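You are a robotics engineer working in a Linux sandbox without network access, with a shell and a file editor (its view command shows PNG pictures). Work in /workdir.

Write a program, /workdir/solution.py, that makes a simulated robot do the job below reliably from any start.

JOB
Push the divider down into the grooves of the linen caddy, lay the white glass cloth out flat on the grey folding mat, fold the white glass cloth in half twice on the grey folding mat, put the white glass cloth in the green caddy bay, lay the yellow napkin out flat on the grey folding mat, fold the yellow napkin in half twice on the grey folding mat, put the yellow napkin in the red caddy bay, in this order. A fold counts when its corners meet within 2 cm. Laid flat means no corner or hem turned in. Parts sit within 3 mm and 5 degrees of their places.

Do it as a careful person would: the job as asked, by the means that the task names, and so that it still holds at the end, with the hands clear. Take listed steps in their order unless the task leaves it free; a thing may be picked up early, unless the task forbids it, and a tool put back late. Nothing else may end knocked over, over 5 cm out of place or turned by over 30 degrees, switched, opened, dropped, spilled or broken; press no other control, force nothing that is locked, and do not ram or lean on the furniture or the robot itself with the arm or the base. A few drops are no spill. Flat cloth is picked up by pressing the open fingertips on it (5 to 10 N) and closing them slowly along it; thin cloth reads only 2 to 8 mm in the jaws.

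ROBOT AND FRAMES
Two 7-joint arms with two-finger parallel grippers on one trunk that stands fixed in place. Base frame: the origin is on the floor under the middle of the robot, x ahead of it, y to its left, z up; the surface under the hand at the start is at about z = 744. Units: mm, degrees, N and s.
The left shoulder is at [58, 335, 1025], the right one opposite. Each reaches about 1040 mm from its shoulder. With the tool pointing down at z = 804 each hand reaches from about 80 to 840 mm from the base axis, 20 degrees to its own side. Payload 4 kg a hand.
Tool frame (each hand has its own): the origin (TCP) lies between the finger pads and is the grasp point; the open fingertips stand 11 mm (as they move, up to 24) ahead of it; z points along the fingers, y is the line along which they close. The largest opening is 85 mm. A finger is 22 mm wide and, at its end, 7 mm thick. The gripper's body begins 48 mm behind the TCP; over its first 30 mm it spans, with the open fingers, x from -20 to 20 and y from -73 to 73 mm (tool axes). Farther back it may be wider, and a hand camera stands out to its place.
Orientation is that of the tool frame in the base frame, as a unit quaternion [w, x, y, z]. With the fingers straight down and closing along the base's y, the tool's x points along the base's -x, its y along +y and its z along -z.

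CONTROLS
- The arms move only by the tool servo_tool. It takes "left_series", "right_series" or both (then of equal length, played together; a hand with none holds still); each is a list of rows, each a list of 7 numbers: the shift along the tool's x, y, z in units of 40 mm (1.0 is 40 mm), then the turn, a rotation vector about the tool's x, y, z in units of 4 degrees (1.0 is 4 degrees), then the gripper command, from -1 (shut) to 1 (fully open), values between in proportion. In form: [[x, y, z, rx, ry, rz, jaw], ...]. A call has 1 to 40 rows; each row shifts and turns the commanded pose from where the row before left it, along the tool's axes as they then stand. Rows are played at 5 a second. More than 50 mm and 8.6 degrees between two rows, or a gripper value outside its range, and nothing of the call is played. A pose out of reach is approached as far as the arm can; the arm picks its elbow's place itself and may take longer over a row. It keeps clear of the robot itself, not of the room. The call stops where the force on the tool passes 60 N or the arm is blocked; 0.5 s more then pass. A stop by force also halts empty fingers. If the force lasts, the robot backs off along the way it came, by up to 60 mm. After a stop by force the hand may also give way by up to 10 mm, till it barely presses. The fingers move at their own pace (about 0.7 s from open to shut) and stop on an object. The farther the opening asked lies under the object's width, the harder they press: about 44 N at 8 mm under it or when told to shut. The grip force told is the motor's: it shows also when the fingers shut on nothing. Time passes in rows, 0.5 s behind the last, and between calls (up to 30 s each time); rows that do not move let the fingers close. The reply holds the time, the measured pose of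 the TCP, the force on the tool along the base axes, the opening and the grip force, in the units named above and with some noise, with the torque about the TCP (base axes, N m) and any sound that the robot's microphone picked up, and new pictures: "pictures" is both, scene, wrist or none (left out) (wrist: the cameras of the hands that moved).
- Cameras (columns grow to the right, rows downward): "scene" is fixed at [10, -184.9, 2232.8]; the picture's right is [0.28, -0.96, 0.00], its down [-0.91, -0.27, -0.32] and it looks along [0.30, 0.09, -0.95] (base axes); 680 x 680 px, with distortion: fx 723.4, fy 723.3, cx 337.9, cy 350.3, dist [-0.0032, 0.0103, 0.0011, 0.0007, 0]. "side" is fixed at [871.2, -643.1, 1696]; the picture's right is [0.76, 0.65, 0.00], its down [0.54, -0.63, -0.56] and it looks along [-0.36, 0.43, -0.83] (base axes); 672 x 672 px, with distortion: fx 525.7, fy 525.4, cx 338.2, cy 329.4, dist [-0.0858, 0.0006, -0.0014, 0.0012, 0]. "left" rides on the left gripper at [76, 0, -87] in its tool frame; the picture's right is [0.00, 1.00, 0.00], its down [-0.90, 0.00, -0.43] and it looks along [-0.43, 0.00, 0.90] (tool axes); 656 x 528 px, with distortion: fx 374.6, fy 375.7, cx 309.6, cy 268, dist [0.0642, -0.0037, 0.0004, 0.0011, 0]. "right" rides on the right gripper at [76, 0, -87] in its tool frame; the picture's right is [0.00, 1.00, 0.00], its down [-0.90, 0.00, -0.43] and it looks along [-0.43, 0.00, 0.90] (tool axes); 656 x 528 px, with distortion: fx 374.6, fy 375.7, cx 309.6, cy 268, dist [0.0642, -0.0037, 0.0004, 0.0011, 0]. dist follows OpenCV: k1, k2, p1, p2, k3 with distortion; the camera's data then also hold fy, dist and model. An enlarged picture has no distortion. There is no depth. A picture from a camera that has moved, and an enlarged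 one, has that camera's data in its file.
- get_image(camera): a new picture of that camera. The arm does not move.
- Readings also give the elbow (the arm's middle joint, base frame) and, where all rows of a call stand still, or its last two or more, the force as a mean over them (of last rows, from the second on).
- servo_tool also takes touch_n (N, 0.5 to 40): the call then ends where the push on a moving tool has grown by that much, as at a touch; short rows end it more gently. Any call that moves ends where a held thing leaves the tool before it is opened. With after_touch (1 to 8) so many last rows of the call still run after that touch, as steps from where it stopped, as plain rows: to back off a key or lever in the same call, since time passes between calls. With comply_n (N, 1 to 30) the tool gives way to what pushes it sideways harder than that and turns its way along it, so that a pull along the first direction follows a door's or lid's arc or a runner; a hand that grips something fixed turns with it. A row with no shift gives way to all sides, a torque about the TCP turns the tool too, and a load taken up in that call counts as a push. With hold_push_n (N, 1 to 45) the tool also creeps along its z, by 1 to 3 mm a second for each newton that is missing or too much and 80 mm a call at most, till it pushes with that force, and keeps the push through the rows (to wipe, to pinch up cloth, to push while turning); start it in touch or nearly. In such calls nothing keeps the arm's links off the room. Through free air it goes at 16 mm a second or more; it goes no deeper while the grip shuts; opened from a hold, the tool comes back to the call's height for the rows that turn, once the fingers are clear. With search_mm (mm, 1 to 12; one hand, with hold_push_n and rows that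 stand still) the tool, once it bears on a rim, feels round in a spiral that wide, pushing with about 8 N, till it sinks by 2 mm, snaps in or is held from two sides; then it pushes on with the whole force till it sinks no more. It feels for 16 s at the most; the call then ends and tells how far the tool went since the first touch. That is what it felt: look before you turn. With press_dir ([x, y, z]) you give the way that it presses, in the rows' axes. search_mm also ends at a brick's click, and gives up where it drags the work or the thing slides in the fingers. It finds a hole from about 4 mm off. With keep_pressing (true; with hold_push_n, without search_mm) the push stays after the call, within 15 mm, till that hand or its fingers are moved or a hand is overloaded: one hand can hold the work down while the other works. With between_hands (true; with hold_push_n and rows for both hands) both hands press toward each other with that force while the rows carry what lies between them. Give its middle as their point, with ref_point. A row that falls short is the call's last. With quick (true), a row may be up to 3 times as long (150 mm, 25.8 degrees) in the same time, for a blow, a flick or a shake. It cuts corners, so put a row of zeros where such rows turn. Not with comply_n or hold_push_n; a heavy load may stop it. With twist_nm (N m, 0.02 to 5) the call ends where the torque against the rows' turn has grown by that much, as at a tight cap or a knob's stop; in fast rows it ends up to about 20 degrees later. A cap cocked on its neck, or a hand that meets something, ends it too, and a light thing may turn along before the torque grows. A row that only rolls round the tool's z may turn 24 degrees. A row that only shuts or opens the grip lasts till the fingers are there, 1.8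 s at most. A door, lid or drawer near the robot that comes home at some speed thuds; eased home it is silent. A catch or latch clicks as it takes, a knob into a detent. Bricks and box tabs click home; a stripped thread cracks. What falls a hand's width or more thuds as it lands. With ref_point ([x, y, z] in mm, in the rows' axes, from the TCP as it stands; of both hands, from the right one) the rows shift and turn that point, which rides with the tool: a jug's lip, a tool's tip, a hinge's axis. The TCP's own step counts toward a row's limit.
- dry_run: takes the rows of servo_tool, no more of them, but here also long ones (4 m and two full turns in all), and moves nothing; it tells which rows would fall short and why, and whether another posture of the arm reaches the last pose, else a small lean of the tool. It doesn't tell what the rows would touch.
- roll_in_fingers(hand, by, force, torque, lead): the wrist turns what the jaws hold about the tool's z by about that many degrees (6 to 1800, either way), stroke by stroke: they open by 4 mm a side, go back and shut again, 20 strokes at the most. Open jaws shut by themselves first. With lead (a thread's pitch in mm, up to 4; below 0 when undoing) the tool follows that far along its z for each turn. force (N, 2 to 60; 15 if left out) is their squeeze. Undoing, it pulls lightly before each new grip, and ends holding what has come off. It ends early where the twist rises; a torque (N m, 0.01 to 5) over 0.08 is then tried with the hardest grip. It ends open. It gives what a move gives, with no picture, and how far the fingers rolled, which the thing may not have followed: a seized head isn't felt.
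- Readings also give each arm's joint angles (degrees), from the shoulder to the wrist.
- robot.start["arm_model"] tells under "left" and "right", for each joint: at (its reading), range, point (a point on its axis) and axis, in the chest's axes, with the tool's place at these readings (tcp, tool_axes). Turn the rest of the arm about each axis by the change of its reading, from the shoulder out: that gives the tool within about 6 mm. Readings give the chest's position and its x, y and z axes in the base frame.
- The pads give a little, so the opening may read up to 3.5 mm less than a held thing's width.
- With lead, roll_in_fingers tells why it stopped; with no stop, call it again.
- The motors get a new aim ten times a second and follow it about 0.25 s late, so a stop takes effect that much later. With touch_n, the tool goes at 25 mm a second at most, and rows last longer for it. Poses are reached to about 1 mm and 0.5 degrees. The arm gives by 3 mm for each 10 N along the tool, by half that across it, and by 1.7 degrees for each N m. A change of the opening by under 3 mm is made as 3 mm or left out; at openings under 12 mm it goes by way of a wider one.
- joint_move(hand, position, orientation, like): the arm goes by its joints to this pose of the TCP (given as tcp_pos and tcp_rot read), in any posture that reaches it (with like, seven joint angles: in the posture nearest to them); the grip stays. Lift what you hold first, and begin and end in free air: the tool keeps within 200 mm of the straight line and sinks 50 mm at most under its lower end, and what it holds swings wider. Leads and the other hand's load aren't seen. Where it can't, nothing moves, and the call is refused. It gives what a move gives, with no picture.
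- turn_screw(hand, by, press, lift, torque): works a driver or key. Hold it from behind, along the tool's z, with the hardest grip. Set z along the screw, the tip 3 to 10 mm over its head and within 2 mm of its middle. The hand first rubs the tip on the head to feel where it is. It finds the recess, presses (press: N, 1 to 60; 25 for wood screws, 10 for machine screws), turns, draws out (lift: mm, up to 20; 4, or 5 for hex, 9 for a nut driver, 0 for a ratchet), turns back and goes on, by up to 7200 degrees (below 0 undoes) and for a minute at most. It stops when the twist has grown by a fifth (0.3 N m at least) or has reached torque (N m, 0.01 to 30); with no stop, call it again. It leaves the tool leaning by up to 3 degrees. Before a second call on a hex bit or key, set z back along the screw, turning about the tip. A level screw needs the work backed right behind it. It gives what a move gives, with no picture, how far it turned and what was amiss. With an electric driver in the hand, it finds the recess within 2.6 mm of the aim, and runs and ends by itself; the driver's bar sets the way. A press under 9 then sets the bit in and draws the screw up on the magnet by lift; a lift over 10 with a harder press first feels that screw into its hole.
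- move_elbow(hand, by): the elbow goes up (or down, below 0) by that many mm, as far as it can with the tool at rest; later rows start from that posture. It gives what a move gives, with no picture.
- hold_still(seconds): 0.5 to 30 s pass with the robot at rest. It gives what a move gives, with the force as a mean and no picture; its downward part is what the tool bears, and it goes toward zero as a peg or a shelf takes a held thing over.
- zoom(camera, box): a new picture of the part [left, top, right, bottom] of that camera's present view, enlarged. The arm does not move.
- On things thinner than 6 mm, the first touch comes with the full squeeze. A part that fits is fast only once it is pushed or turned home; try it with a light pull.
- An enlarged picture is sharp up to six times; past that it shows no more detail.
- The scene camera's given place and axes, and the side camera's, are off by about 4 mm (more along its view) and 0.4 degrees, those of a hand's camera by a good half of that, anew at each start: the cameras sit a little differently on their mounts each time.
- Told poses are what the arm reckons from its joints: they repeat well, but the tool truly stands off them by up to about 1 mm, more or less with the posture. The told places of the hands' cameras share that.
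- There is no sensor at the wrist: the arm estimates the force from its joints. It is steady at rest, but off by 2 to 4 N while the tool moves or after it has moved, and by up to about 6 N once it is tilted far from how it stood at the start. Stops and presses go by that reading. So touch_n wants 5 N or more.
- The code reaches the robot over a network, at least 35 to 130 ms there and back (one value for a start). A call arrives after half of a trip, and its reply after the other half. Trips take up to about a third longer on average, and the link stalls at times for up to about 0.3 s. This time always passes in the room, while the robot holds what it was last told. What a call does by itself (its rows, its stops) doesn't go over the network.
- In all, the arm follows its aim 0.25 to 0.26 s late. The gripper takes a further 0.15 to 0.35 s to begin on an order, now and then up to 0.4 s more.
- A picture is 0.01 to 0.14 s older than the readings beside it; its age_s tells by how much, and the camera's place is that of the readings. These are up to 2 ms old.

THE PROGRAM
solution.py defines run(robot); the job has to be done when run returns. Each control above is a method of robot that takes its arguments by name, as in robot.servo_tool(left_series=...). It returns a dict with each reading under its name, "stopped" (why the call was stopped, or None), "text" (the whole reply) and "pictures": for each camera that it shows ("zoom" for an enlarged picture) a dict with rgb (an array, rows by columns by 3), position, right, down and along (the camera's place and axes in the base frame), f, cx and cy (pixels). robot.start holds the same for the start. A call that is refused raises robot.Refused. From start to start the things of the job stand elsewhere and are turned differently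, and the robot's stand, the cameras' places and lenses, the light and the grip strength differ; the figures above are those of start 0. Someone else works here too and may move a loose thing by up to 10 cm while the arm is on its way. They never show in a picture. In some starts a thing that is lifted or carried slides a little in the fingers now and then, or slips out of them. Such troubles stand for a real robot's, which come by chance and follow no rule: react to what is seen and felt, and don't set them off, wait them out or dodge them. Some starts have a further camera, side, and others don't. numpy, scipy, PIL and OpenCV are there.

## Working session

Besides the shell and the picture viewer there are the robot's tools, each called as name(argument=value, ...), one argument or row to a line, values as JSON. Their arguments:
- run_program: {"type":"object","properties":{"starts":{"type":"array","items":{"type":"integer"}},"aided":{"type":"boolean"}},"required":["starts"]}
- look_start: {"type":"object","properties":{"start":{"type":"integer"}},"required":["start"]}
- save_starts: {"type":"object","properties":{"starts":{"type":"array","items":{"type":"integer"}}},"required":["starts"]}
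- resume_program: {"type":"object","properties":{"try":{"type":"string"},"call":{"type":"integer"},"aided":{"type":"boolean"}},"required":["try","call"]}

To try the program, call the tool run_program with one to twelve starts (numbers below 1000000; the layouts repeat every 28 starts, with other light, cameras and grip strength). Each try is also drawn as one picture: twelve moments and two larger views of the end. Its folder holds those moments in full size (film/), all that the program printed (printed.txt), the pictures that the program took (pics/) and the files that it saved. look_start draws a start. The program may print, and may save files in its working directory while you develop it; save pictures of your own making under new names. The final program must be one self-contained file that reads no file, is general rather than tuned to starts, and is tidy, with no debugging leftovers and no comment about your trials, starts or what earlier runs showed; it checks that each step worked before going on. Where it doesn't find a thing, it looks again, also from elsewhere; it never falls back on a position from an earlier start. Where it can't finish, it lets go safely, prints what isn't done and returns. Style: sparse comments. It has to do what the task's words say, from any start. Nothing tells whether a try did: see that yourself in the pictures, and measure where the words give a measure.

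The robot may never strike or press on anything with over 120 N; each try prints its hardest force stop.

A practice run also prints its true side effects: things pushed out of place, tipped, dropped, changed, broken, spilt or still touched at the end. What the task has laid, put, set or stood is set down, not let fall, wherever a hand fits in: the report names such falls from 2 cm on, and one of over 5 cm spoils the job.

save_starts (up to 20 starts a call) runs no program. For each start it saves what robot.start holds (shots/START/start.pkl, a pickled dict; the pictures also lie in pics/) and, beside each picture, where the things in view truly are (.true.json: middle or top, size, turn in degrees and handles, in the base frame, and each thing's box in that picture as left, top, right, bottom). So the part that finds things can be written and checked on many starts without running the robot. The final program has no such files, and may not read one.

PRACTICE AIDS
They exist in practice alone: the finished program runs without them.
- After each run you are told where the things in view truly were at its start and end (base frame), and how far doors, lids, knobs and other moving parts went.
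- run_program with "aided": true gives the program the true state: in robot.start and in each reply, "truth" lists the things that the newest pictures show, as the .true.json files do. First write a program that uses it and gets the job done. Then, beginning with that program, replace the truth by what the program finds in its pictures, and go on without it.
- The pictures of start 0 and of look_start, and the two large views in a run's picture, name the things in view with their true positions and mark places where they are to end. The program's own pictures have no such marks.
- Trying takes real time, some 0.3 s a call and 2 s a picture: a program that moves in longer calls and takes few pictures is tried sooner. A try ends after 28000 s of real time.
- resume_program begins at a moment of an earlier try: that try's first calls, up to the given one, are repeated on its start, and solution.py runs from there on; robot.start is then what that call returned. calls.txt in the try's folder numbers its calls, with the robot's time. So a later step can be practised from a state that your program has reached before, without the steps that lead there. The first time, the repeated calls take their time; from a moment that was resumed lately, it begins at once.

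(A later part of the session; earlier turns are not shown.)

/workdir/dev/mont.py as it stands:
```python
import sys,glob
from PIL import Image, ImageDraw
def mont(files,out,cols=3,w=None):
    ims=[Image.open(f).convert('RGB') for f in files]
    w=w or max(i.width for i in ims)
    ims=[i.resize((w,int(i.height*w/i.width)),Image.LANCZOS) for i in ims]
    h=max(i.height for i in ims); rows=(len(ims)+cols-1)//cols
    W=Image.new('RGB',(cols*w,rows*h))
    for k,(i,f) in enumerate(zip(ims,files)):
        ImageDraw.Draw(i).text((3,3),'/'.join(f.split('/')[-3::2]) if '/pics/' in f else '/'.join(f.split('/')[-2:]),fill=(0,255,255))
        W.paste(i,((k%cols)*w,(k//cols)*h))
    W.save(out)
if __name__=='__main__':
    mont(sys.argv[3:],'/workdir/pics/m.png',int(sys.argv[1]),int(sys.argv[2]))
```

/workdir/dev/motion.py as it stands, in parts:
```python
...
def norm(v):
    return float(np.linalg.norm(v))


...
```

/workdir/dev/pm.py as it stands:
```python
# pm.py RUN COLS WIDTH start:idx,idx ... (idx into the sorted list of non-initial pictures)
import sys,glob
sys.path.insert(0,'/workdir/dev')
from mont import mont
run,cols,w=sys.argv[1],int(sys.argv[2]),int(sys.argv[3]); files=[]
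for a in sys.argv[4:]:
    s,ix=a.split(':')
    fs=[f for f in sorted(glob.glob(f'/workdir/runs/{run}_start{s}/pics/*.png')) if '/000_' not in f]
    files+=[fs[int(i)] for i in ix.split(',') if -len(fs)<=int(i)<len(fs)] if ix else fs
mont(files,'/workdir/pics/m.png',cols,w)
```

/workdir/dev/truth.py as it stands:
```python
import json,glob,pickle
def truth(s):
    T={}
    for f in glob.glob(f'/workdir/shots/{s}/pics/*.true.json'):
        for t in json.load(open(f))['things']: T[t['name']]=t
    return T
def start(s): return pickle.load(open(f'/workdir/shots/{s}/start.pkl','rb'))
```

run_program(
  starts=[11,39,67,95,123,151],
  aided=true,
)

```text
start 11: the program ran to its end; ended at 123 s after 43 calls; force stops 0; side effects: none; picture: runs/023_start11/film.png
truly, at the start (base frame, mm): linen caddy middle [528.0, -486.0, 761.0], turned -80.0 degrees; divider middle [715.0, -19.0, 781.0], turned -75.0 degrees; white glass cloth middle [453.0, 321.0, 741.0], its own corners [[297.0, 499.0, 741.0], [320.0, 139.0, 741.0], [600.0, 148.0, 741.0], [576.0, 509.0, 741.0]], 100% lying open; grey folding mat top [485.0, -95.0, 744.0], turned -90.0 degrees; green caddy bay top [429.0, -503.0, 747.0], turned -80.0 degrees; yellow napkin middle [661.0, 326.0, 740.0], its own corners [[515.0, 493.0, 741.0], [495.0, 192.0, 741.0], [798.0, 166.0, 741.0], [817.0, 468.0, 742.0]], 100% lying open; red caddy bay top [626.0, -469.0, 747.0], turned -80.0 degrees; slotted rest middle [715.0, -19.0, 752.0], turned -75.0 degrees
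truly, at the end (base frame, mm): linen caddy middle [528.0, -486.0, 761.0], turned -80.0 degrees; divider middle [715.0, -19.0, 781.0], turned -75.0 degrees; white glass cloth middle [429.0, -498.0, 754.0], its own corners [[356.0, -563.0, 748.0], [391.0, -593.0, 750.0], [389.0, -594.0, 748.0], [382.0, -594.0, 748.0]], 27% lying open; grey folding mat top [485.0, -95.0, 744.0], turned -90.0 degrees; green caddy bay top [429.0, -503.0, 747.0], turned -80.0 degrees; yellow napkin middle [661.0, 326.0, 740.0], its own corners [[515.0, 493.0, 741.0], [495.0, 192.0, 741.0], [798.0, 166.0, 741.0], [817.0, 468.0, 742.0]], 100% lying open; red caddy bay top [626.0, -469.0, 747.0], turned -80.0 degrees; slotted rest middle [715.0, -19.0, 752.0], turned -75.0 degrees

start 39: the program ran to its end; ended at 120 s after 43 calls; force stops 0; side effects: none; picture: runs/023_start39/film.png
truly, at the start (base frame, mm): linen caddy middle [528.0, -486.0, 761.0], turned -80.0 degrees; divider middle [715.0, -19.0, 781.0], turned -75.0 degrees; white glass cloth middle [453.0, 321.0, 741.0], its own corners [[297.0, 499.0, 741.0], [320.0, 139.0, 741.0], [600.0, 148.0, 741.0], [576.0, 509.0, 741.0]], 100% lying open; grey folding mat top [485.0, -95.0, 744.0], turned -90.0 degrees; green caddy bay top [429.0, -503.0, 747.0], turned -80.0 degrees; yellow napkin middle [661.0, 326.0, 740.0], its own corners [[515.0, 493.0, 741.0], [495.0, 192.0, 741.0], [798.0, 166.0, 741.0], [817.0, 468.0, 742.0]], 100% lying open; red caddy bay top [626.0, -469.0, 747.0], turned -80.0 degrees; slotted rest middle [715.0, -19.0, 752.0], turned -75.0 degrees
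truly, at the end (base frame, mm): linen caddy middle [528.0, -486.0, 761.0], turned -80.0 degrees; divider middle [715.0, -19.0, 781.0], turned -75.0 degrees; white glass cloth middle [450.0, -514.0, 765.0], its own corners [[407.0, -588.0, 748.0], [433.0, -582.0, 750.0], [446.0, -604.0, 748.0], [452.0, -527.0, 749.0]], 24% lying open; grey folding mat top [485.0, -95.0, 744.0], turned -90.0 degrees; green caddy bay top [429.0, -503.0, 747.0], turned -80.0 degrees; yellow napkin middle [661.0, 326.0, 740.0], its own corners [[515.0, 493.0, 741.0], [495.0, 191.0, 741.0], [798.0, 166.0, 741.0], [817.0, 468.0, 742.0]], 100% lying open; red caddy bay top [626.0, -469.0, 747.0], turned -80.0 degrees; slotted rest middle [715.0, -19.0, 752.0], turned -75.0 degrees

start 67: the program ran to its end; ended at 124 s after 43 calls; force stops 0; side effects: none; picture: runs/023_start67/film.png
truly, at the start (base frame, mm): linen caddy middle [528.0, -486.0, 761.0], turned -80.0 degrees; divider middle [715.0, -19.0, 781.0], turned -75.0 degrees; white glass cloth middle [453.0, 321.0, 741.0], its own corners [[297.0, 499.0, 741.0], [320.0, 139.0, 741.0], [600.0, 148.0, 741.0], [576.0, 509.0, 741.0]], 100% lying open; grey folding mat top [485.0, -95.0, 744.0], turned -90.0 degrees; green caddy bay top [429.0, -503.0, 747.0], turned -80.0 degrees; yellow napkin middle [661.0, 326.0, 740.0], its own corners [[515.0, 493.0, 741.0], [495.0, 192.0, 741.0], [798.0, 166.0, 741.0], [817.0, 468.0, 742.0]], 100% lying open; red caddy bay top [626.0, -469.0, 747.0], turned -80.0 degrees; slotted rest middle [715.0, -19.0, 752.0], turned -75.0 degrees
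truly, at the end (base frame, mm): linen caddy middle [528.0, -486.0, 761.0], turned -80.0 degrees; divider middle [715.0, -19.0, 781.0], turned -75.0 degrees; white glass cloth middle [445.0, -519.0, 764.0], its own corners [[399.0, -586.0, 748.0], [390.0, -602.0, 749.0], [453.0, -579.0, 748.0], [528.0, -529.0, 747.0]], 27% lying open; grey folding mat top [485.0, -95.0, 744.0], turned -90.0 degrees; green caddy bay top [429.0, -503.0, 747.0], turned -80.0 degrees; yellow napkin middle [661.0, 326.0, 740.0], its own corners [[515.0, 493.0, 741.0], [495.0, 191.0, 741.0], [798.0, 166.0, 741.0], [817.0, 468.0, 742.0]], 100% lying open; red caddy bay top [626.0, -469.0, 747.0], turned -80.0 degrees; slotted rest middle [715.0, -19.0, 752.0], turned -75.0 degrees

start 95: the program ran to its end; ended at 117 s after 43 calls; force stops 0; side effects: none; picture: runs/023_start95/film.png
truly, at the start (base frame, mm): linen caddy middle [528.0, -486.0, 761.0], turned -80.0 degrees; divider middle [715.0, -19.0, 781.0], turned -75.0 degrees; white glass cloth middle [453.0, 321.0, 741.0], its own corners [[297.0, 499.0, 741.0], [320.0, 139.0, 741.0], [600.0, 148.0, 741.0], [576.0, 509.0, 741.0]], 100% lying open; grey folding mat top [485.0, -95.0, 744.0], turned -90.0 degrees; green caddy bay top [429.0, -503.0, 747.0], turned -80.0 degrees; yellow napkin middle [661.0, 326.0, 740.0], its own corners [[515.0, 493.0, 741.0], [495.0, 192.0, 741.0], [798.0, 166.0, 741.0], [817.0, 468.0, 742.0]], 100% lying open; red caddy bay top [626.0, -469.0, 747.0], turned -80.0 degrees; slotted rest middle [715.0, -19.0, 752.0], turned -75.0 degrees
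truly, at the end (base frame, mm): linen caddy middle [528.0, -486.0, 761.0], turned -80.0 degrees; divider middle [715.0, -19.0, 781.0], turned -75.0 degrees; white glass cloth middle [435.0, -497.0, 760.0], its own corners [[364.0, -595.0, 748.0], [386.0, -577.0, 750.0], [529.0, -589.0, 748.0], [458.0, -584.0, 748.0]], 30% lying open; grey folding mat top [485.0, -95.0, 744.0], turned -90.0 degrees; green caddy bay top [429.0, -503.0, 747.0], turned -80.0 degrees; yellow napkin middle [661.0, 326.0, 740.0], its own corners [[515.0, 493.0, 741.0], [495.0, 191.0, 741.0], [798.0, 166.0, 741.0], [817.0, 468.0, 742.0]], 100% lying open; red caddy bay top [626.0, -469.0, 747.0], turned -80.0 degrees; slotted rest middle [715.0, -19.0, 752.0], turned -75.0 degrees

start 123: the program ran to its end; ended at 120 s after 43 calls; force stops 0; side effects: none; picture: runs/023_start123/film.png
truly, at the start (base frame, mm): linen caddy middle [528.0, -486.0, 761.0], turned -80.0 degrees; divider middle [715.0, -19.0, 781.0], turned -75.0 degrees; white glass cloth middle [453.0, 321.0, 741.0], its own corners [[297.0, 499.0, 741.0], [320.0, 139.0, 741.0], [600.0, 148.0, 741.0], [576.0, 509.0, 741.0]], 100% lying open; grey folding mat top [485.0, -95.0, 744.0], turned -90.0 degrees; green caddy bay top [429.0, -503.0, 747.0], turned -80.0 degrees; yellow napkin middle [661.0, 326.0, 740.0], its own corners [[515.0, 493.0, 741.0], [495.0, 192.0, 741.0], [798.0, 166.0, 741.0], [817.0, 468.0, 742.0]], 100% lying open; red caddy bay top [626.0, -469.0, 747.0], turned -80.0 degrees; leaflet middle [864.0, -378.0, 873.0], turned -91.0 degrees; slotted rest middle [715.0, -19.0, 752.0], turned -75.0 degrees
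truly, at the end (base frame, mm): linen caddy middle [528.0, -486.0, 761.0], turned -80.0 degrees; divider middle [715.0, -19.0, 781.0], turned -75.0 degrees; white glass cloth middle [443.0, -518.0, 766.0], its own corners [[413.0, -597.0, 748.0], [367.0, -581.0, 748.0], [504.0, -596.0, 759.0], [432.0, -526.0, 748.0]], 26% lying open; grey folding mat top [485.0, -95.0, 744.0], turned -90.0 degrees; green caddy bay top [429.0, -503.0, 747.0], turned -80.0 degrees; yellow napkin middle [661.0, 326.0, 740.0], its own corners [[515.0, 493.0, 741.0], [495.0, 192.0, 741.0], [798.0, 166.0, 741.0], [817.0, 468.0, 742.0]], 100% lying open; red caddy bay top [626.0, -469.0, 747.0], turned -80.0 degrees; slotted rest middle [715.0, -19.0, 752.0], turned -75.0 degrees

start 151: the program ran to its end; ended at 119 s after 43 calls; force stops 0; side effects: none; picture: runs/023_start151/film.png
truly, at the start (base frame, mm): linen caddy middle [528.0, -486.0, 761.0], turned -80.0 degrees; divider middle [715.0, -19.0, 781.0], turned -75.0 degrees; white glass cloth middle [453.0, 321.0, 741.0], its own corners [[297.0, 499.0, 741.0], [320.0, 139.0, 741.0], [600.0, 148.0, 741.0], [576.0, 509.0, 741.0]], 100% lying open; grey folding mat top [485.0, -95.0, 744.0], turned -90.0 degrees; green caddy bay top [429.0, -503.0, 747.0], turned -80.0 degrees; yellow napkin middle [661.0, 326.0, 740.0], its own corners [[515.0, 493.0, 741.0], [495.0, 192.0, 741.0], [798.0, 166.0, 741.0], [817.0, 468.0, 742.0]], 100% lying open; red caddy bay top [626.0, -469.0, 747.0], turned -80.0 degrees; slotted rest middle [715.0, -19.0, 752.0], turned -75.0 degrees; leaflet middle [864.0, -378.0, 873.0], turned -91.0 degrees
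truly, at the end (base frame, mm): linen caddy middle [528.0, -486.0, 761.0], turned -80.0 degrees; divider middle [715.0, -19.0, 781.0], turned -75.0 degrees; white glass cloth middle [429.0, -487.0, 753.0], its own corners [[364.0, -569.0, 748.0], [383.0, -590.0, 750.0], [394.0, -603.0, 748.0], [393.0, -571.0, 748.0]], 30% lying open; grey folding mat top [485.0, -95.0, 744.0], turned -90.0 degrees; green caddy bay top [429.0, -503.0, 747.0], turned -80.0 degrees; yellow napkin middle [661.0, 326.0, 740.0], its own corners [[515.0, 493.0, 741.0], [495.0, 192.0, 741.0], [798.0, 166.0, 741.0], [817.0, 468.0, 742.0]], 100% lying open; red caddy bay top [626.0, -469.0, 747.0], turned -80.0 degrees; slotted rest middle [715.0, -19.0, 752.0], turned -75.0 degrees
```

```bash
cd /workdir; for s in 11 39 67 95 123 151; do echo == $s; grep -A30 FOLD1 runs/023_start$s/log.txt; done; python3 dev/pm.py 023 4 400 11:2,3,4,5 39:2,3,4,5 67:2,3,4,5 95:2,3,4,5 123:2,3,4,5 151:2,3,4,5
```

```text
== 11
[129] FOLD1 46 gaps [8, -8, 0] [7, -8, -2] sides [361, 11, 361, 11] 758.0 0.54
[144]   edge corr 5.0 width 145
[150]   err [[1, 0, 0], [0, 0, 0]]
[196]   pinch [(4.3, 7.4, 746), (2.7, 4.5, 746)] 782.0
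[213]   hang [775, 778, 770, 774] [(3.5, 4.1), (2.7, 3.5)]
[239]   down a [4, -4, -3, 3] b [5, 2, -3, -5] spread 11 775.0 0.25
[252] FOLD2 over 7 soff -3 shift 0 a [-3, 3, 4, -3] b [6, 2, -3, -5] spread 11 [745, 748, 747, 746] 775.0 0.26
[270]   err [[1, 0, 0]]
[294]   pinch [(5.9, 16.6, 746)] 779.0
[294]   gripped a [-2, 0, 3, -1] b [5, 3, -1, -7] spread 11 [745, 749, 748, 746] 779.0 0.25
[318]   hang a [-11, 11, 8, -9] b [15, -1, -11, -3] spread 33 [812, 813, 807, 807] 989.0 0.08
[383]   in a [-27, 9, 9, 9] b [19, -10, -8, -1] spread 46 [748, 750, 749, 748] 789.0 0.25
[383]     (4.1, 27.2) None
[389] END 30 8 a [-27, 9, 10, 8] b [19, -10, -8, -1] spread 46 [748, 750, 748, 748] 786.0 0.27
== 39
[127] FOLD1 46 gaps [9, -9, 0] [7, -8, -2] sides [362, 11, 360, 13] 759.0 0.54
[142]   edge corr -3.5 width 144
[148]   err [[0, -1, 0], [0, 0, -1]]
[190]   pinch [(8.4, 19.6, 746), (4.9, 2.7, 746)] 774.0
[208]   hang [774, 780, 769, 775] [(2.3, 6.5), (1.9, 22.1)]
[233]   down a [4, -6, -6, 7] b [8, 0, -2, -5] spread 16 775.0 0.25
[245] FOLD2 over 7 soff -3 shift 4 a [-5, 6, 7, -8] b [9, -1, -3, -4] spread 17 [745, 750, 749, 747] 775.0 0.26
[258]   err [[0, -1, -1]]
[282]   pinch [(9.1, 20.0, 748)] 786.0
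[282]   gripped a [-2, 3, 5, -6] b [8, -2, 0, -6] spread 15 [745, 755, 751, 747] 786.0 0.23
[301]   hang a [2, 12, 27, -40] b [51, 15, -66, 0] spread 132 [801, 805, 745, 745] 988.0 0.11
[351]   in a [7, 7, 30, -43] b [28, 3, -6, -25] spread 75 [748, 751, 748, 749] 807.0 0.22
[351]     (2.3, 4.5) None
[360] END 42 3 a [8, 6, 30, -44] b [29, 3, -6, -26] spread 77 [748, 750, 748, 749] 807.0 0.24
== 67
[126] FOLD1 46 gaps [6, -13, 0] [8, -7, -2] sides [362, 11, 356, 14] 760.0 0.54
[142]   edge corr -5.0 width 144
[147]   err [[1, -1, 1], [0, 0, 0]]
[188]   pinch [(7.1, 19.1, 746), (2.5, 9.2, 746)] 781.0
[206]   hang [774, 788, 771, 775] [(2.8, 3.7), (2.5, 8.3)]
[232]   down a [24, -8, -14, -3] b [8, 4, 1, -14] spread 38 779.0 0.26
[243] FOLD2 over 7 soff 2 shift 0 a [-24, 7, 15, 2] b [8, 4, 1, -14] spread 39 [745, 747, 745, 745] 778.0 0.27
[263]   err [[0, 0, 1]]
[304]   pinch [(4.7, 6.7, 746)] 773.0
[304]   gripped a [-22, 3, 16, 4] b [8, 6, 1, -15] spread 38 [745, 748, 745, 745] 773.0 0.27
[323]   hang a [-14, 2, 15, -3] b [43, 43, -8, -78] spread 135 [800, 804, 745, 745] 984.0 0.11
[374]   in a [4, 18, 7, -29] b [45, 57, -9, -92] spread 156 [748, 749, 748, 747] 806.0 0.26
[374]     (1.9, 31.4) None
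[379] END 30 8 a [4, 18, 7, -29] b [45, 57, -9, -92] spread 156 [748, 749, 748, 747] 806.0 0.27
== 95
[124] FOLD1 46 gaps [9, -8, 0] [7, -8, -2] sides [361, 11, 361, 12] 759.0 0.54
[139]   edge corr -5.5 width 144
[145]   err [[0, 0, 0], [0, 0, 0]]
[189]   pinch [(6.7, 21.2, 746), (2.4, 15.7, 745)] 779.0
[213]   hang [775, 780, 771, 775] [(2.4, 6.7), (2.4, 15.6)]
[241]   down a [0, -6, 1, 4] b [3, -2, -1, -1] spread 11 779.0 0.24
[254] FOLD2 over 7 soff 2 shift 4 a [1, 3, 0, -3] b [2, -1, -1, -1] spread 7 [745, 750, 748, 746] 785.0 0.25
[269]   err [[0, 0, 0]]
[294]   pinch [(2.4, 35.9, 747)] 784.0
[294]   gripped a [5, -5, 0, 0] b [0, 2, 0, -2] spread 11 [745, 750, 748, 747] 784.0 0.21
[312]   hang a [-55, 44, 21, -10] b [60, 19, -65, -14] spread 148 [806, 845, 793, 768] 999.0 0.13
[364]   in a [-2, -18, 16, 4] b [70, 46, -91, -25] spread 162 [748, 750, 748, 748] 790.0 0.27
[364]     (2.4, 36.1) None
[375] END 42 3 a [-4, -17, 19, 2] b [71, 46, -93, -24] spread 165 [748, 750, 748, 748] 795.0 0.3
== 123
[128] FOLD1 46 gaps [10, -8, 0] [7, -7, -2] sides [361, 10, 359, 13] 760.0 0.54
[143]   edge corr -2.0 width 143
[148]   err [[1, 0, 1], [0, 1, -1]]
[183]   pinch [(8.0, 26.1, 747), (2.8, 2.9, 746)] 785.0
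[200]   hang [776, 779, 771, 775] [(3.2, 27.2), (2.0, 26.8)]
[227]   down a [1, -1, -4, 3] b [14, -8, -7, 1] spread 23 792.0 0.24
[239] FOLD2 over 7 soff 7 shift 0 a [-2, 1, 4, -3] b [14, -7, -7, 0] spread 21 [745, 749, 746, 746] 791.0 0.26
[255]   err [[0, 0, 0]]
[279]   pinch [(10.8, 27.0, 746)] 790.0
[279]   gripped a [0, -2, 4, -2] b [12, -4, -7, -1] spread 19 [745, 749, 746, 746] 790.0 0.24
[297]   hang a [-15, 5, 24, -15] b [51, 54, -56, -49] spread 138 [797, 826, 746, 745] 988.0 0.11
[341]   in a [19, -6, 34, -47] b [20, 61, -69, -11] spread 137 [748, 748, 760, 748] 820.0 0.24
[341]     (10.0, 26.9) None
[347] END 30 8 a [19, -5, 34, -48] b [20, 62, -70, -11] spread 138 [748, 748, 759, 748] 816.0 0.26
== 151
[124] FOLD1 46 gaps [9, -11, 0] [7, -6, -2] sides [361, 9, 355, 14] 760.0 0.54
[139]   edge corr 0.0 width 144
[144]   err [[-1, 0, 0], [1, 0, 0]]
[179]   pinch [(4.1, 6.0, 746), (4.1, 5.9, 746)] 768.0
[195]   hang [781, 778, 772, 793] [(2.4, 2.5), (2.7, 2.3)]
[219]   down a [8, -12, -13, 17] b [9, 0, 2, -11] spread 32 772.0 0.27
[231] FOLD2 over 7 soff 7 shift 4 a [-8, 12, 12, -17] b [9, 0, 1, -10] spread 31 [745, 747, 745, 747] 769.0 0.28
[247]   err [[0, 1, 0]]
[269]   pinch [(4.1, 21.4, 747)] 778.0
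[269]   gripped a [-7, 10, 14, -16] b [9, 0, 2, -10] spread 32 [745, 747, 745, 747] 778.0 0.25
[287]   hang a [-1, 4, -4, 1] b [12, 2, -11, -3] spread 28 [823, 824, 807, 833] 999.0 0.06
[340]   in a [-18, 7, 21, -11] b [17, 2, -7, -12] spread 45 [748, 750, 748, 748] 790.0 0.27
[340]     (3.6, 22.6) None
[349] END 42 3 a [-17, 7, 21, -10] b [17, 2, -7, -11] spread 45 [748, 750, 748, 748] 777.0 0.3
```

View /workdir/pics/m.png

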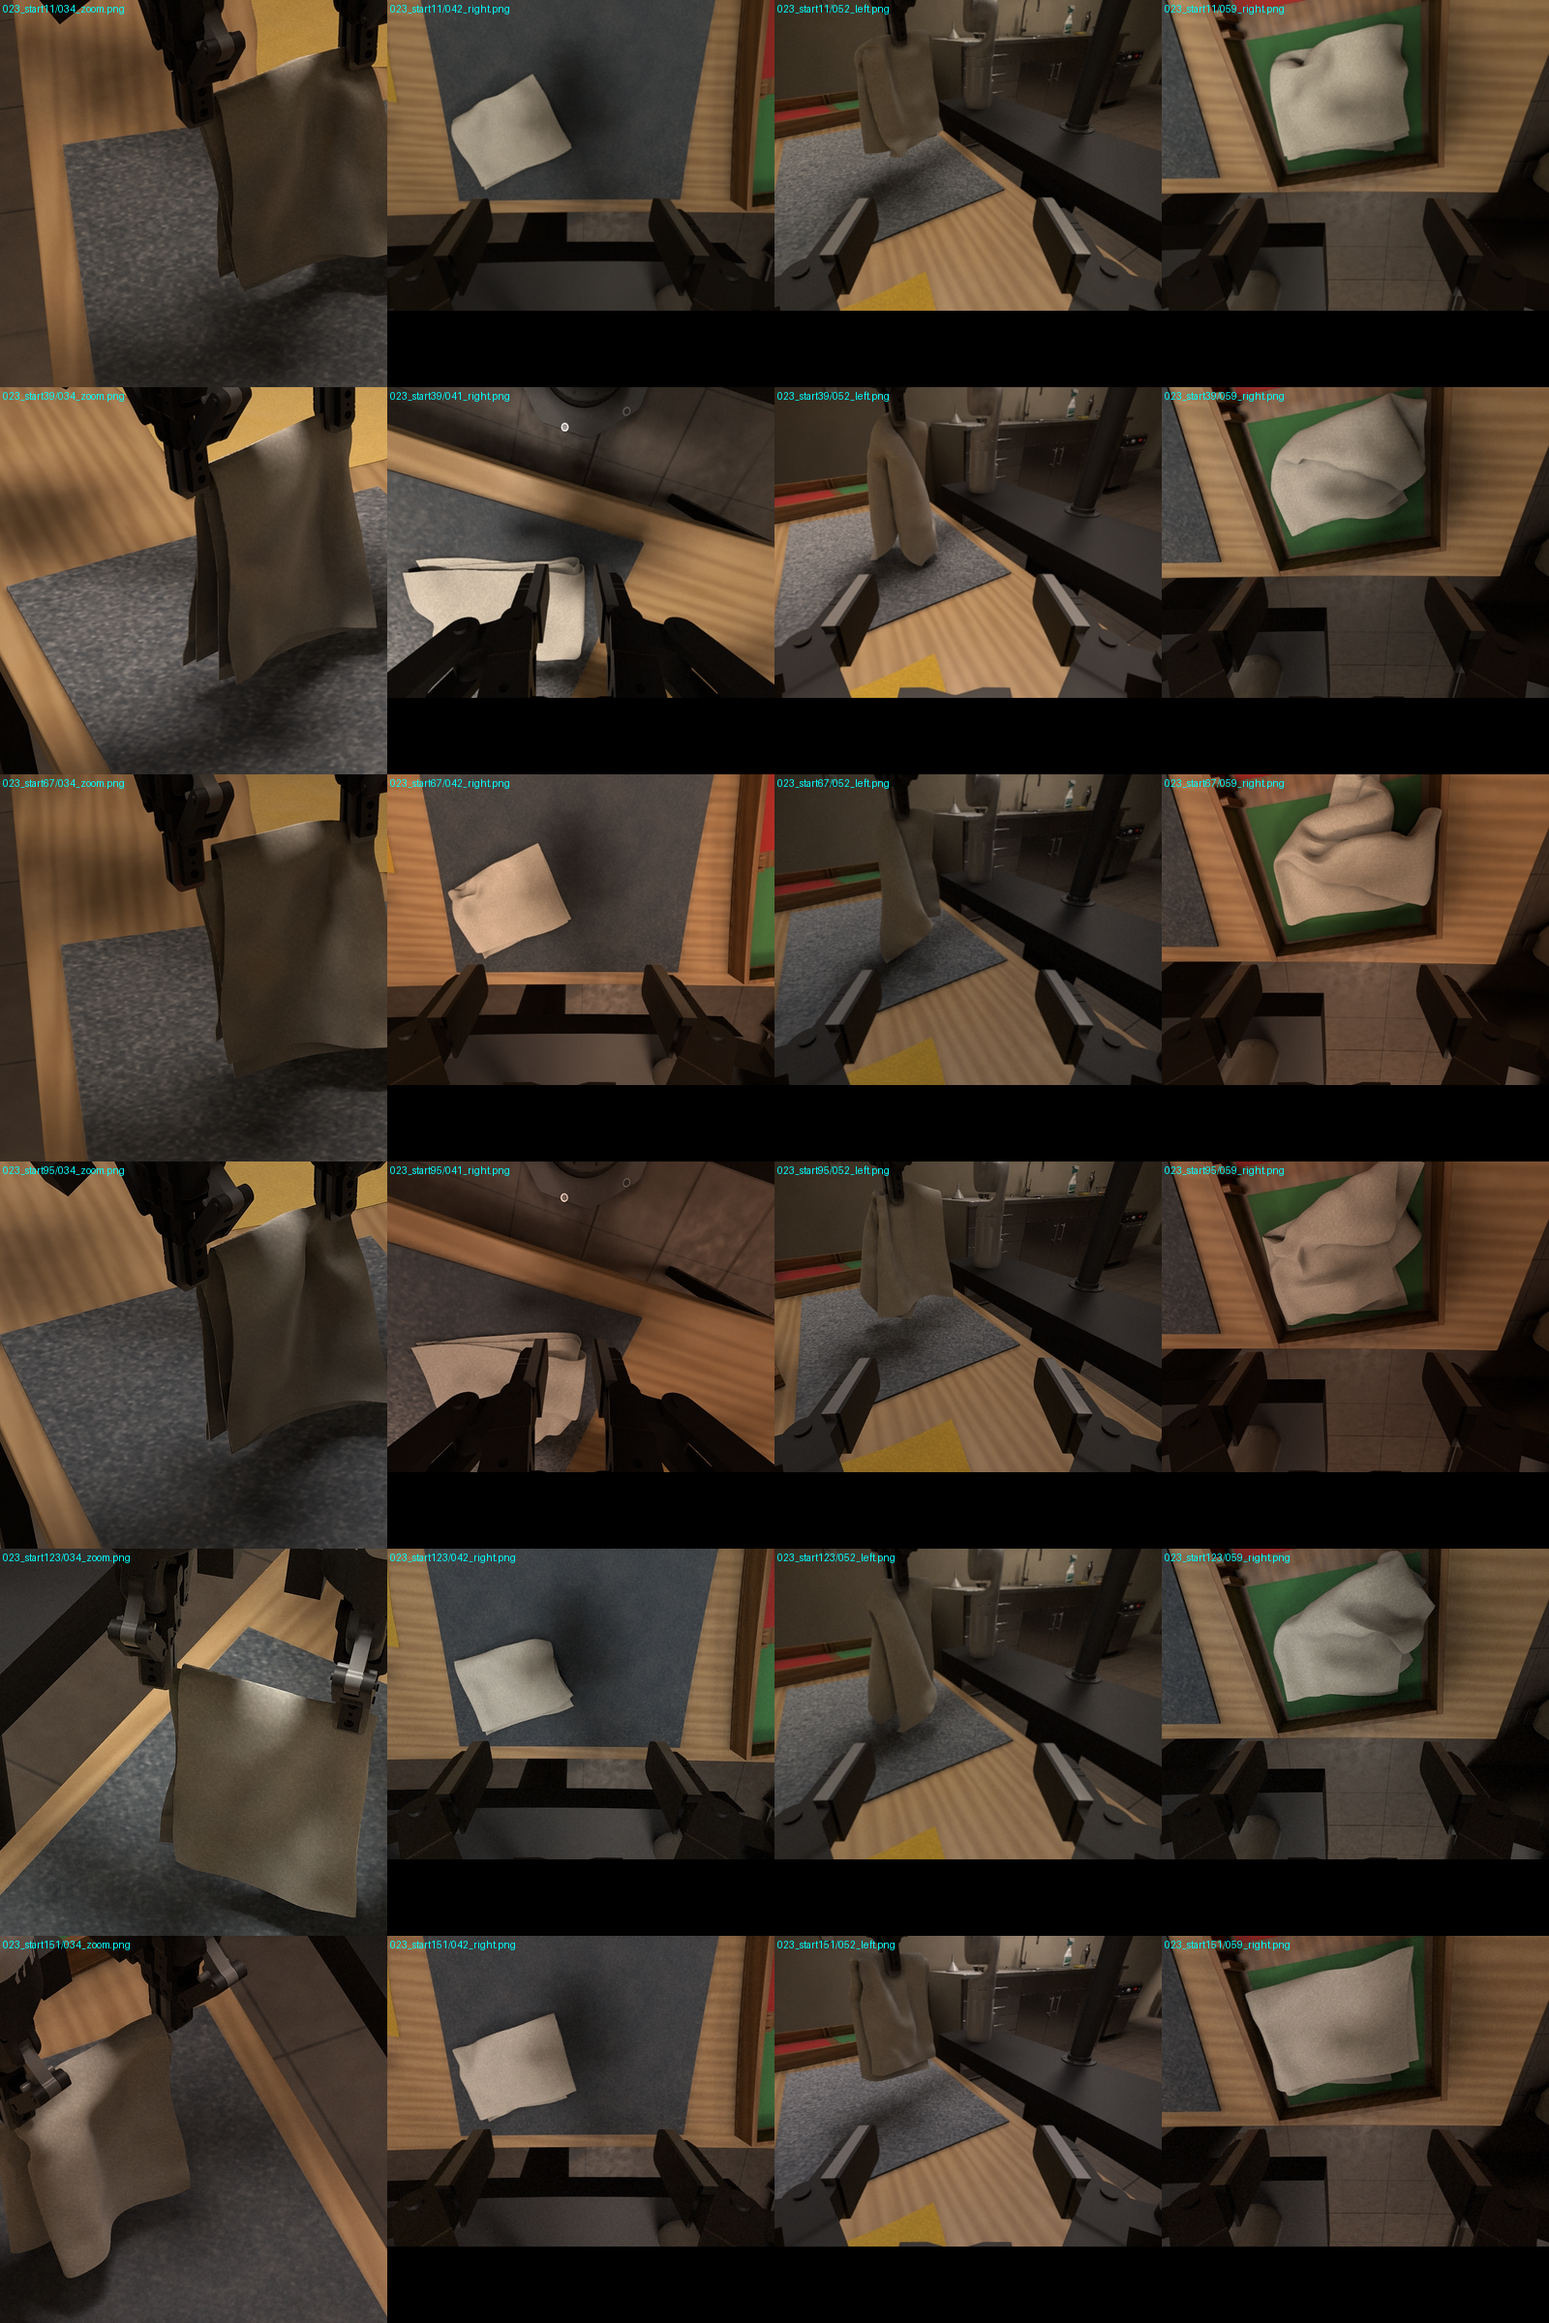

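```bash
cd /workdir
python3 - <<'E'
import sys; sys.path.insert(0,'dev')
from truth import *
import numpy as np
s=start(0)
for h in ('left','right'):
    m=s['arm_model'][h]; print(h,{k:np.round(v,2).tolist() for k,v in m.items()})
for i in range(28):
    T={t['name']:t for t in truth(i)} if isinstance(truth(i),list) else truth(i)
    g=lambda n:[t for k,t in T.items() if n in k][0]
    mat=np.array(g('mat')['top']); G=np.array(g('green')['top']); R=np.array(g('red')['top'])
    print(i,mat[:2].round(), 'L',round(np.linalg.norm(mat[:2]-[58,335])),'yaw',round(g('linen')['yaw']),'G',(G-mat)[:2].round(),round(np.linalg.norm(G[:2]-[58,-335])),'R',(R-mat)[:2].round(),round(np.linalg.norm(R[:2]-[58,-335])),'rest',(np.array(g('rest')['middle'])-mat)[:2].round())
E
```

```text
Traceback (most recent call last):
  File "<stdin>", line 6, in <module>
numpy._core._exceptions._UFuncOutputCastingError: Cannot cast ufunc 'multiply' output from dtype('float64') to dtype('bool') with casting rule 'same_kind'
```

```bash
cd /workdir; cat dev/truth.py; python3 - <<'E'
import sys; sys.path.insert(0,'dev')
from truth import *
import numpy as np
s=start(0)
for h in ('left','right'):
    m=s['arm_model'][h]; print(h,m)
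for i in range(28):
    T={t['name']:t for t in truth(i)} if isinstance(truth(i),list) else truth(i)
    g=lambda n:[t for k,t in T.items() if n in k][0]
    mat=np.array(g('mat')['top']); G=np.array(g('green')['top']); R=np.array(g('red')['top'])
    print(i,mat[:2].round(), 'L',round(np.linalg.norm(mat[:2]-[58,335])),'yaw',round(g('linen')['yaw']),'G',(G-mat)[:2].round(),round(np.linalg.norm(G[:2]-[58,-335])),'R',(R-mat)[:2].round(),round(np.linalg.norm(R[:2]-[58,-335])),'rest',(np.array(g('rest')['middle'])-mat)[:2].round())
E
```

```text
import json,glob,pickle
def truth(s):
    T={}
    for f in glob.glob(f'/workdir/shots/{s}/pics/*.true.json'):
        for t in json.load(open(f))['things']: T[t['name']]=t
    return T
def start(s): return pickle.load(open(f'/workdir/shots/{s}/start.pkl','rb'))
left {'at': [-22.01, 21.64, -46.94, 81.12, 15.63, 84.11, 155.42], 'range': [[-175.0, 175.0], [-126.0, 126.0], [-175.0, 175.0], [2.0, 145.0], [-175.0, 175.0], [-117.0, 117.0], [-175.0, 175.0]], 'point': [[60.0, 330.0, -128.4], [58.0, 335.0, 0.0], [127.5, 370.0, 195.6], [197.0, 393.4, 392.8], [383.2, 301.6, 372.6], [479.0, 257.7, 361.5], [478.4, 257.5, 194.0]], 'axis': [[0.0, 0.0, -1.0], [-0.3748, 0.9271, 0.0], [0.3418, 0.1382, 0.9295], [0.3738, 0.8875, -0.2694], [0.9047, -0.4129, -0.1053], [0.4151, 0.9098, -0.0015], [-0.003, -0.0003, -1.0]], 'slides': [False, False, False, False, False, False, False], 'tcp': [478.0, 257.5, 52.0], 'tool_axes': [[-1.0, -0.001, 0.003], [-0.001, 1.0, -0.0003], [-0.003, -0.0003, -1.0]]}
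right {'at': [-5.71, 31.26, -42.26, 78.19, 20.89, 78.42, 143.39], 'range': [[-175.0, 175.0], [-126.0, 126.0], [-175.0, 175.0], [2.0, 145.0], [-175.0, 175.0], [-117.0, 117.0], [-175.0, 175.0]], 'point': [[60.0, -330.0, -128.4], [59.5, -335.3, 0.0], [167.5, -352.6, 179.8], [272.9, -358.4, 361.9], [433.9, -231.8, 322.2], [517.2, -170.0, 300.9], [517.1, -169.9, 133.5]], 'axis': [[0.0, 0.0, 1.0], [0.0995, 0.995, 0.0], [-0.5164, 0.0517, -0.8548], [-0.4983, 0.7936, 0.349], [-0.7874, -0.5828, 0.201], [-0.595, 0.8037, -0.0003], [0.0, 0.0004, 1.0]], 'slides': [False, False, False, False, False, False, False], 'tcp': [517.1, -169.9, -8.6], 'tool_axes': [[-1.0, 0.0017, 0.0], [0.0017, 1.0, -0.0004], [0.0, -0.0004, -1.0]]}Traceback (most recent call last):
  File "<stdin>", line 11, in <module>
KeyError: 'middle'
```

```bash
cd /workdir; python3 - <<'E'
import sys; sys.path.insert(0,'dev')
from truth import *
import numpy as np
print(truth(0)['slotted rest'])
for i in range(28):
    T=truth(i)
    g=lambda n:[t for k,t in T.items() if n in k][0]
    P=lambda t: np.array(t.get('top',t.get('centre',t.get('center',t.get('middle',[0,0,0])))))
    mat=P(g('mat')); G=P(g('green')); R=P(g('red'))
    print(i,mat[:2].round(), 'L',round(np.linalg.norm(mat[:2]-[58,335])),'yaw',round(g('linen')['yaw']),'G',(G-mat)[:2].round(),round(np.linalg.norm(G[:2]-[58,-335])),'R',(R-mat)[:2].round(),round(np.linalg.norm(R[:2]-[58,-335])),'rest',(P(g('rest'))-mat)[:2].round())
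E
```

```text
{'name': 'slotted rest', 'centre': [758.0, 33.0, 752.0], 'size': [100.0, 60.0, 24.0], 'yaw': -91.0, 'tilt': 0, 'foot_top_z': [740.0, 764.0], 'box': [100, 349, 187, 377]}
0 [535. -45.] L 610 yaw 88 G [ 120. -402.] 607 R [ -80. -394.] 410 rest [223.  78.]
1 [ 535. -195.] L 713 yaw -84 G [ -70. -398.] 482 R [ 129. -378.] 651 rest [247.  58.]
2 [ 485. -145.] L 642 yaw -96 G [ -55. -375.] 415 R [ 144. -395.] 607 rest [249.  16.]Traceback (most recent call last):
  File "<stdin>", line 10, in <module>
  File "<stdin>", line 7, in <lambda>
IndexError: list index out of range
```

```bash
cd /workdir; python3 - <<'E'
import sys; sys.path.insert(0,'dev')
from truth import *
import numpy as np
for i in range(28):
    T=truth(i)
    g=lambda n:([t for k,t in T.items() if n in k]+[{'yaw':0}])[0]
    P=lambda t: np.array(t.get('top',t.get('centre',[0,0,0])))
    mat=P(g('mat')); G=P(g('green')); R=P(g('red'))
    print(i,mat[:2].round(), 'L',round(np.linalg.norm(mat[:2]-[58,335])),'yaw',round(g('linen')['yaw']),'G',(G-mat)[:2].round(),round(np.linalg.norm(G[:2]-[58,-335])),'R',(R-mat)[:2].round(),round(np.linalg.norm(R[:2]-[58,-335])),'rest',(P(g('rest'))-mat)[:2].round())
E
```

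```text
0 [535. -45.] L 610 yaw 88 G [ 120. -402.] 607 R [ -80. -394.] 410 rest [223.  78.]
1 [ 535. -195.] L 713 yaw -84 G [ -70. -398.] 482 R [ 129. -378.] 651 rest [247.  58.]
2 [ 485. -145.] L 642 yaw -96 G [ -55. -375.] 415 R [ 144. -395.] 607 rest [249.  16.]
3 [585. -95.] L 680 yaw 78 G [ 133. -394.] 678 R [ -63. -353.] 478 rest [-585.   95.]
4 [585. -95.] L 680 yaw -87 G [ -41. -362.] 501 R [ 159. -352.] 695 rest [-585.   95.]
5 [585. -95.] L 680 yaw -97 G [ -52. -384.] 496 R [ 146. -410.] 694 rest [-585.   95.]
6 [485. -95.] L 606 yaw -173 G [  21. -338.] 459 R [  45. -536.] 557 rest [-485.   95.]
7 [535. -45.] L 610 yaw -95 G [ -54. -390.] 435 R [ 146. -407.] 634 rest [220. -30.]
8 [ 435. -195.] L 650 yaw -92 G [ -51. -381.] 405 R [ 148. -387.] 580 rest [227.  40.]
9 [485.   5.] L 540 yaw -87 G [ -69. -388.] 361 R [ 131. -378.] 559 rest [221. -39.]
10 [485. -95.] L 606 yaw -83 G [ -61. -382.] 393 R [ 138. -357.] 577 rest [226.  15.]
11 [485. -95.] L 606 yaw -80 G [ -56. -408.] 407 R [ 141. -374.] 584 rest [230.  76.]
12 [535. -45.] L 610 yaw -91 G [ -43. -372.] 442 R [ 157. -374.] 640 rest [206.   0.]
13 [435. -95.] L 572 yaw -80 G [ -54. -406.] 363 R [ 143. -373.] 537 rest [223. -17.]
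14 [ 585. -145.] L 713 yaw -89 G [ -84. -376.] 480 R [ 116. -371.] 668 rest [211.  63.]
15 [485. -45.] L 572 yaw -94 G [ -45. -378.] 392 R [ 154. -391.] 590 rest [231.  -4.]
16 [485.   5.] L 540 yaw -95 G [ -60. -377.] 369 R [ 139. -396.] 569 rest [209. -85.]
17 [585. -95.] L 680 yaw -94 G [ -57. -384.] 492 R [ 143. -398.] 688 rest [220. -23.]
18 [585.   5.] L 622 yaw -173 G [  28. -340.] 555 R [  50. -538.] 610 rest [232.  78.]
19 [535. -45.] L 610 yaw -93 G [ -62. -389.] 427 R [ 138. -398.] 624 rest [222.  55.]
20 [ 535. -145.] L 677 yaw -94 G [ -56. -363.] 455 R [ 144. -379.] 649 rest [229. -40.]
21 [535. -45.] L 610 yaw -89 G [ -40. -368.] 444 R [ 160. -365.] 641 rest [230.  82.]
22 [485. -95.] L 606 yaw -108 G [ -66. -429.] 407 R [ 124. -492.] 606 rest [248.  74.]
23 [485. -95.] L 606 yaw -177 G [  66. -329.] 501 R [  76. -528.] 580 rest [229.  41.]
24 [ 485. -145.] L 642 yaw -86 G [ -62. -400.] 421 R [ 138. -386.] 598 rest [229.  44.]
25 [535. -45.] L 610 yaw 77 G [ 134. -425.] 626 R [ -60. -379.] 426 rest [215.  89.]
26 [535. -45.] L 610 yaw -99 G [ -59. -399.] 432 R [ 138. -429.] 631 rest [217.  80.]
27 [ 435. -195.] L 650 yaw -89 G [ -42. -370.] 406 R [ 158. -365.] 580 rest [212. -43.]
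```

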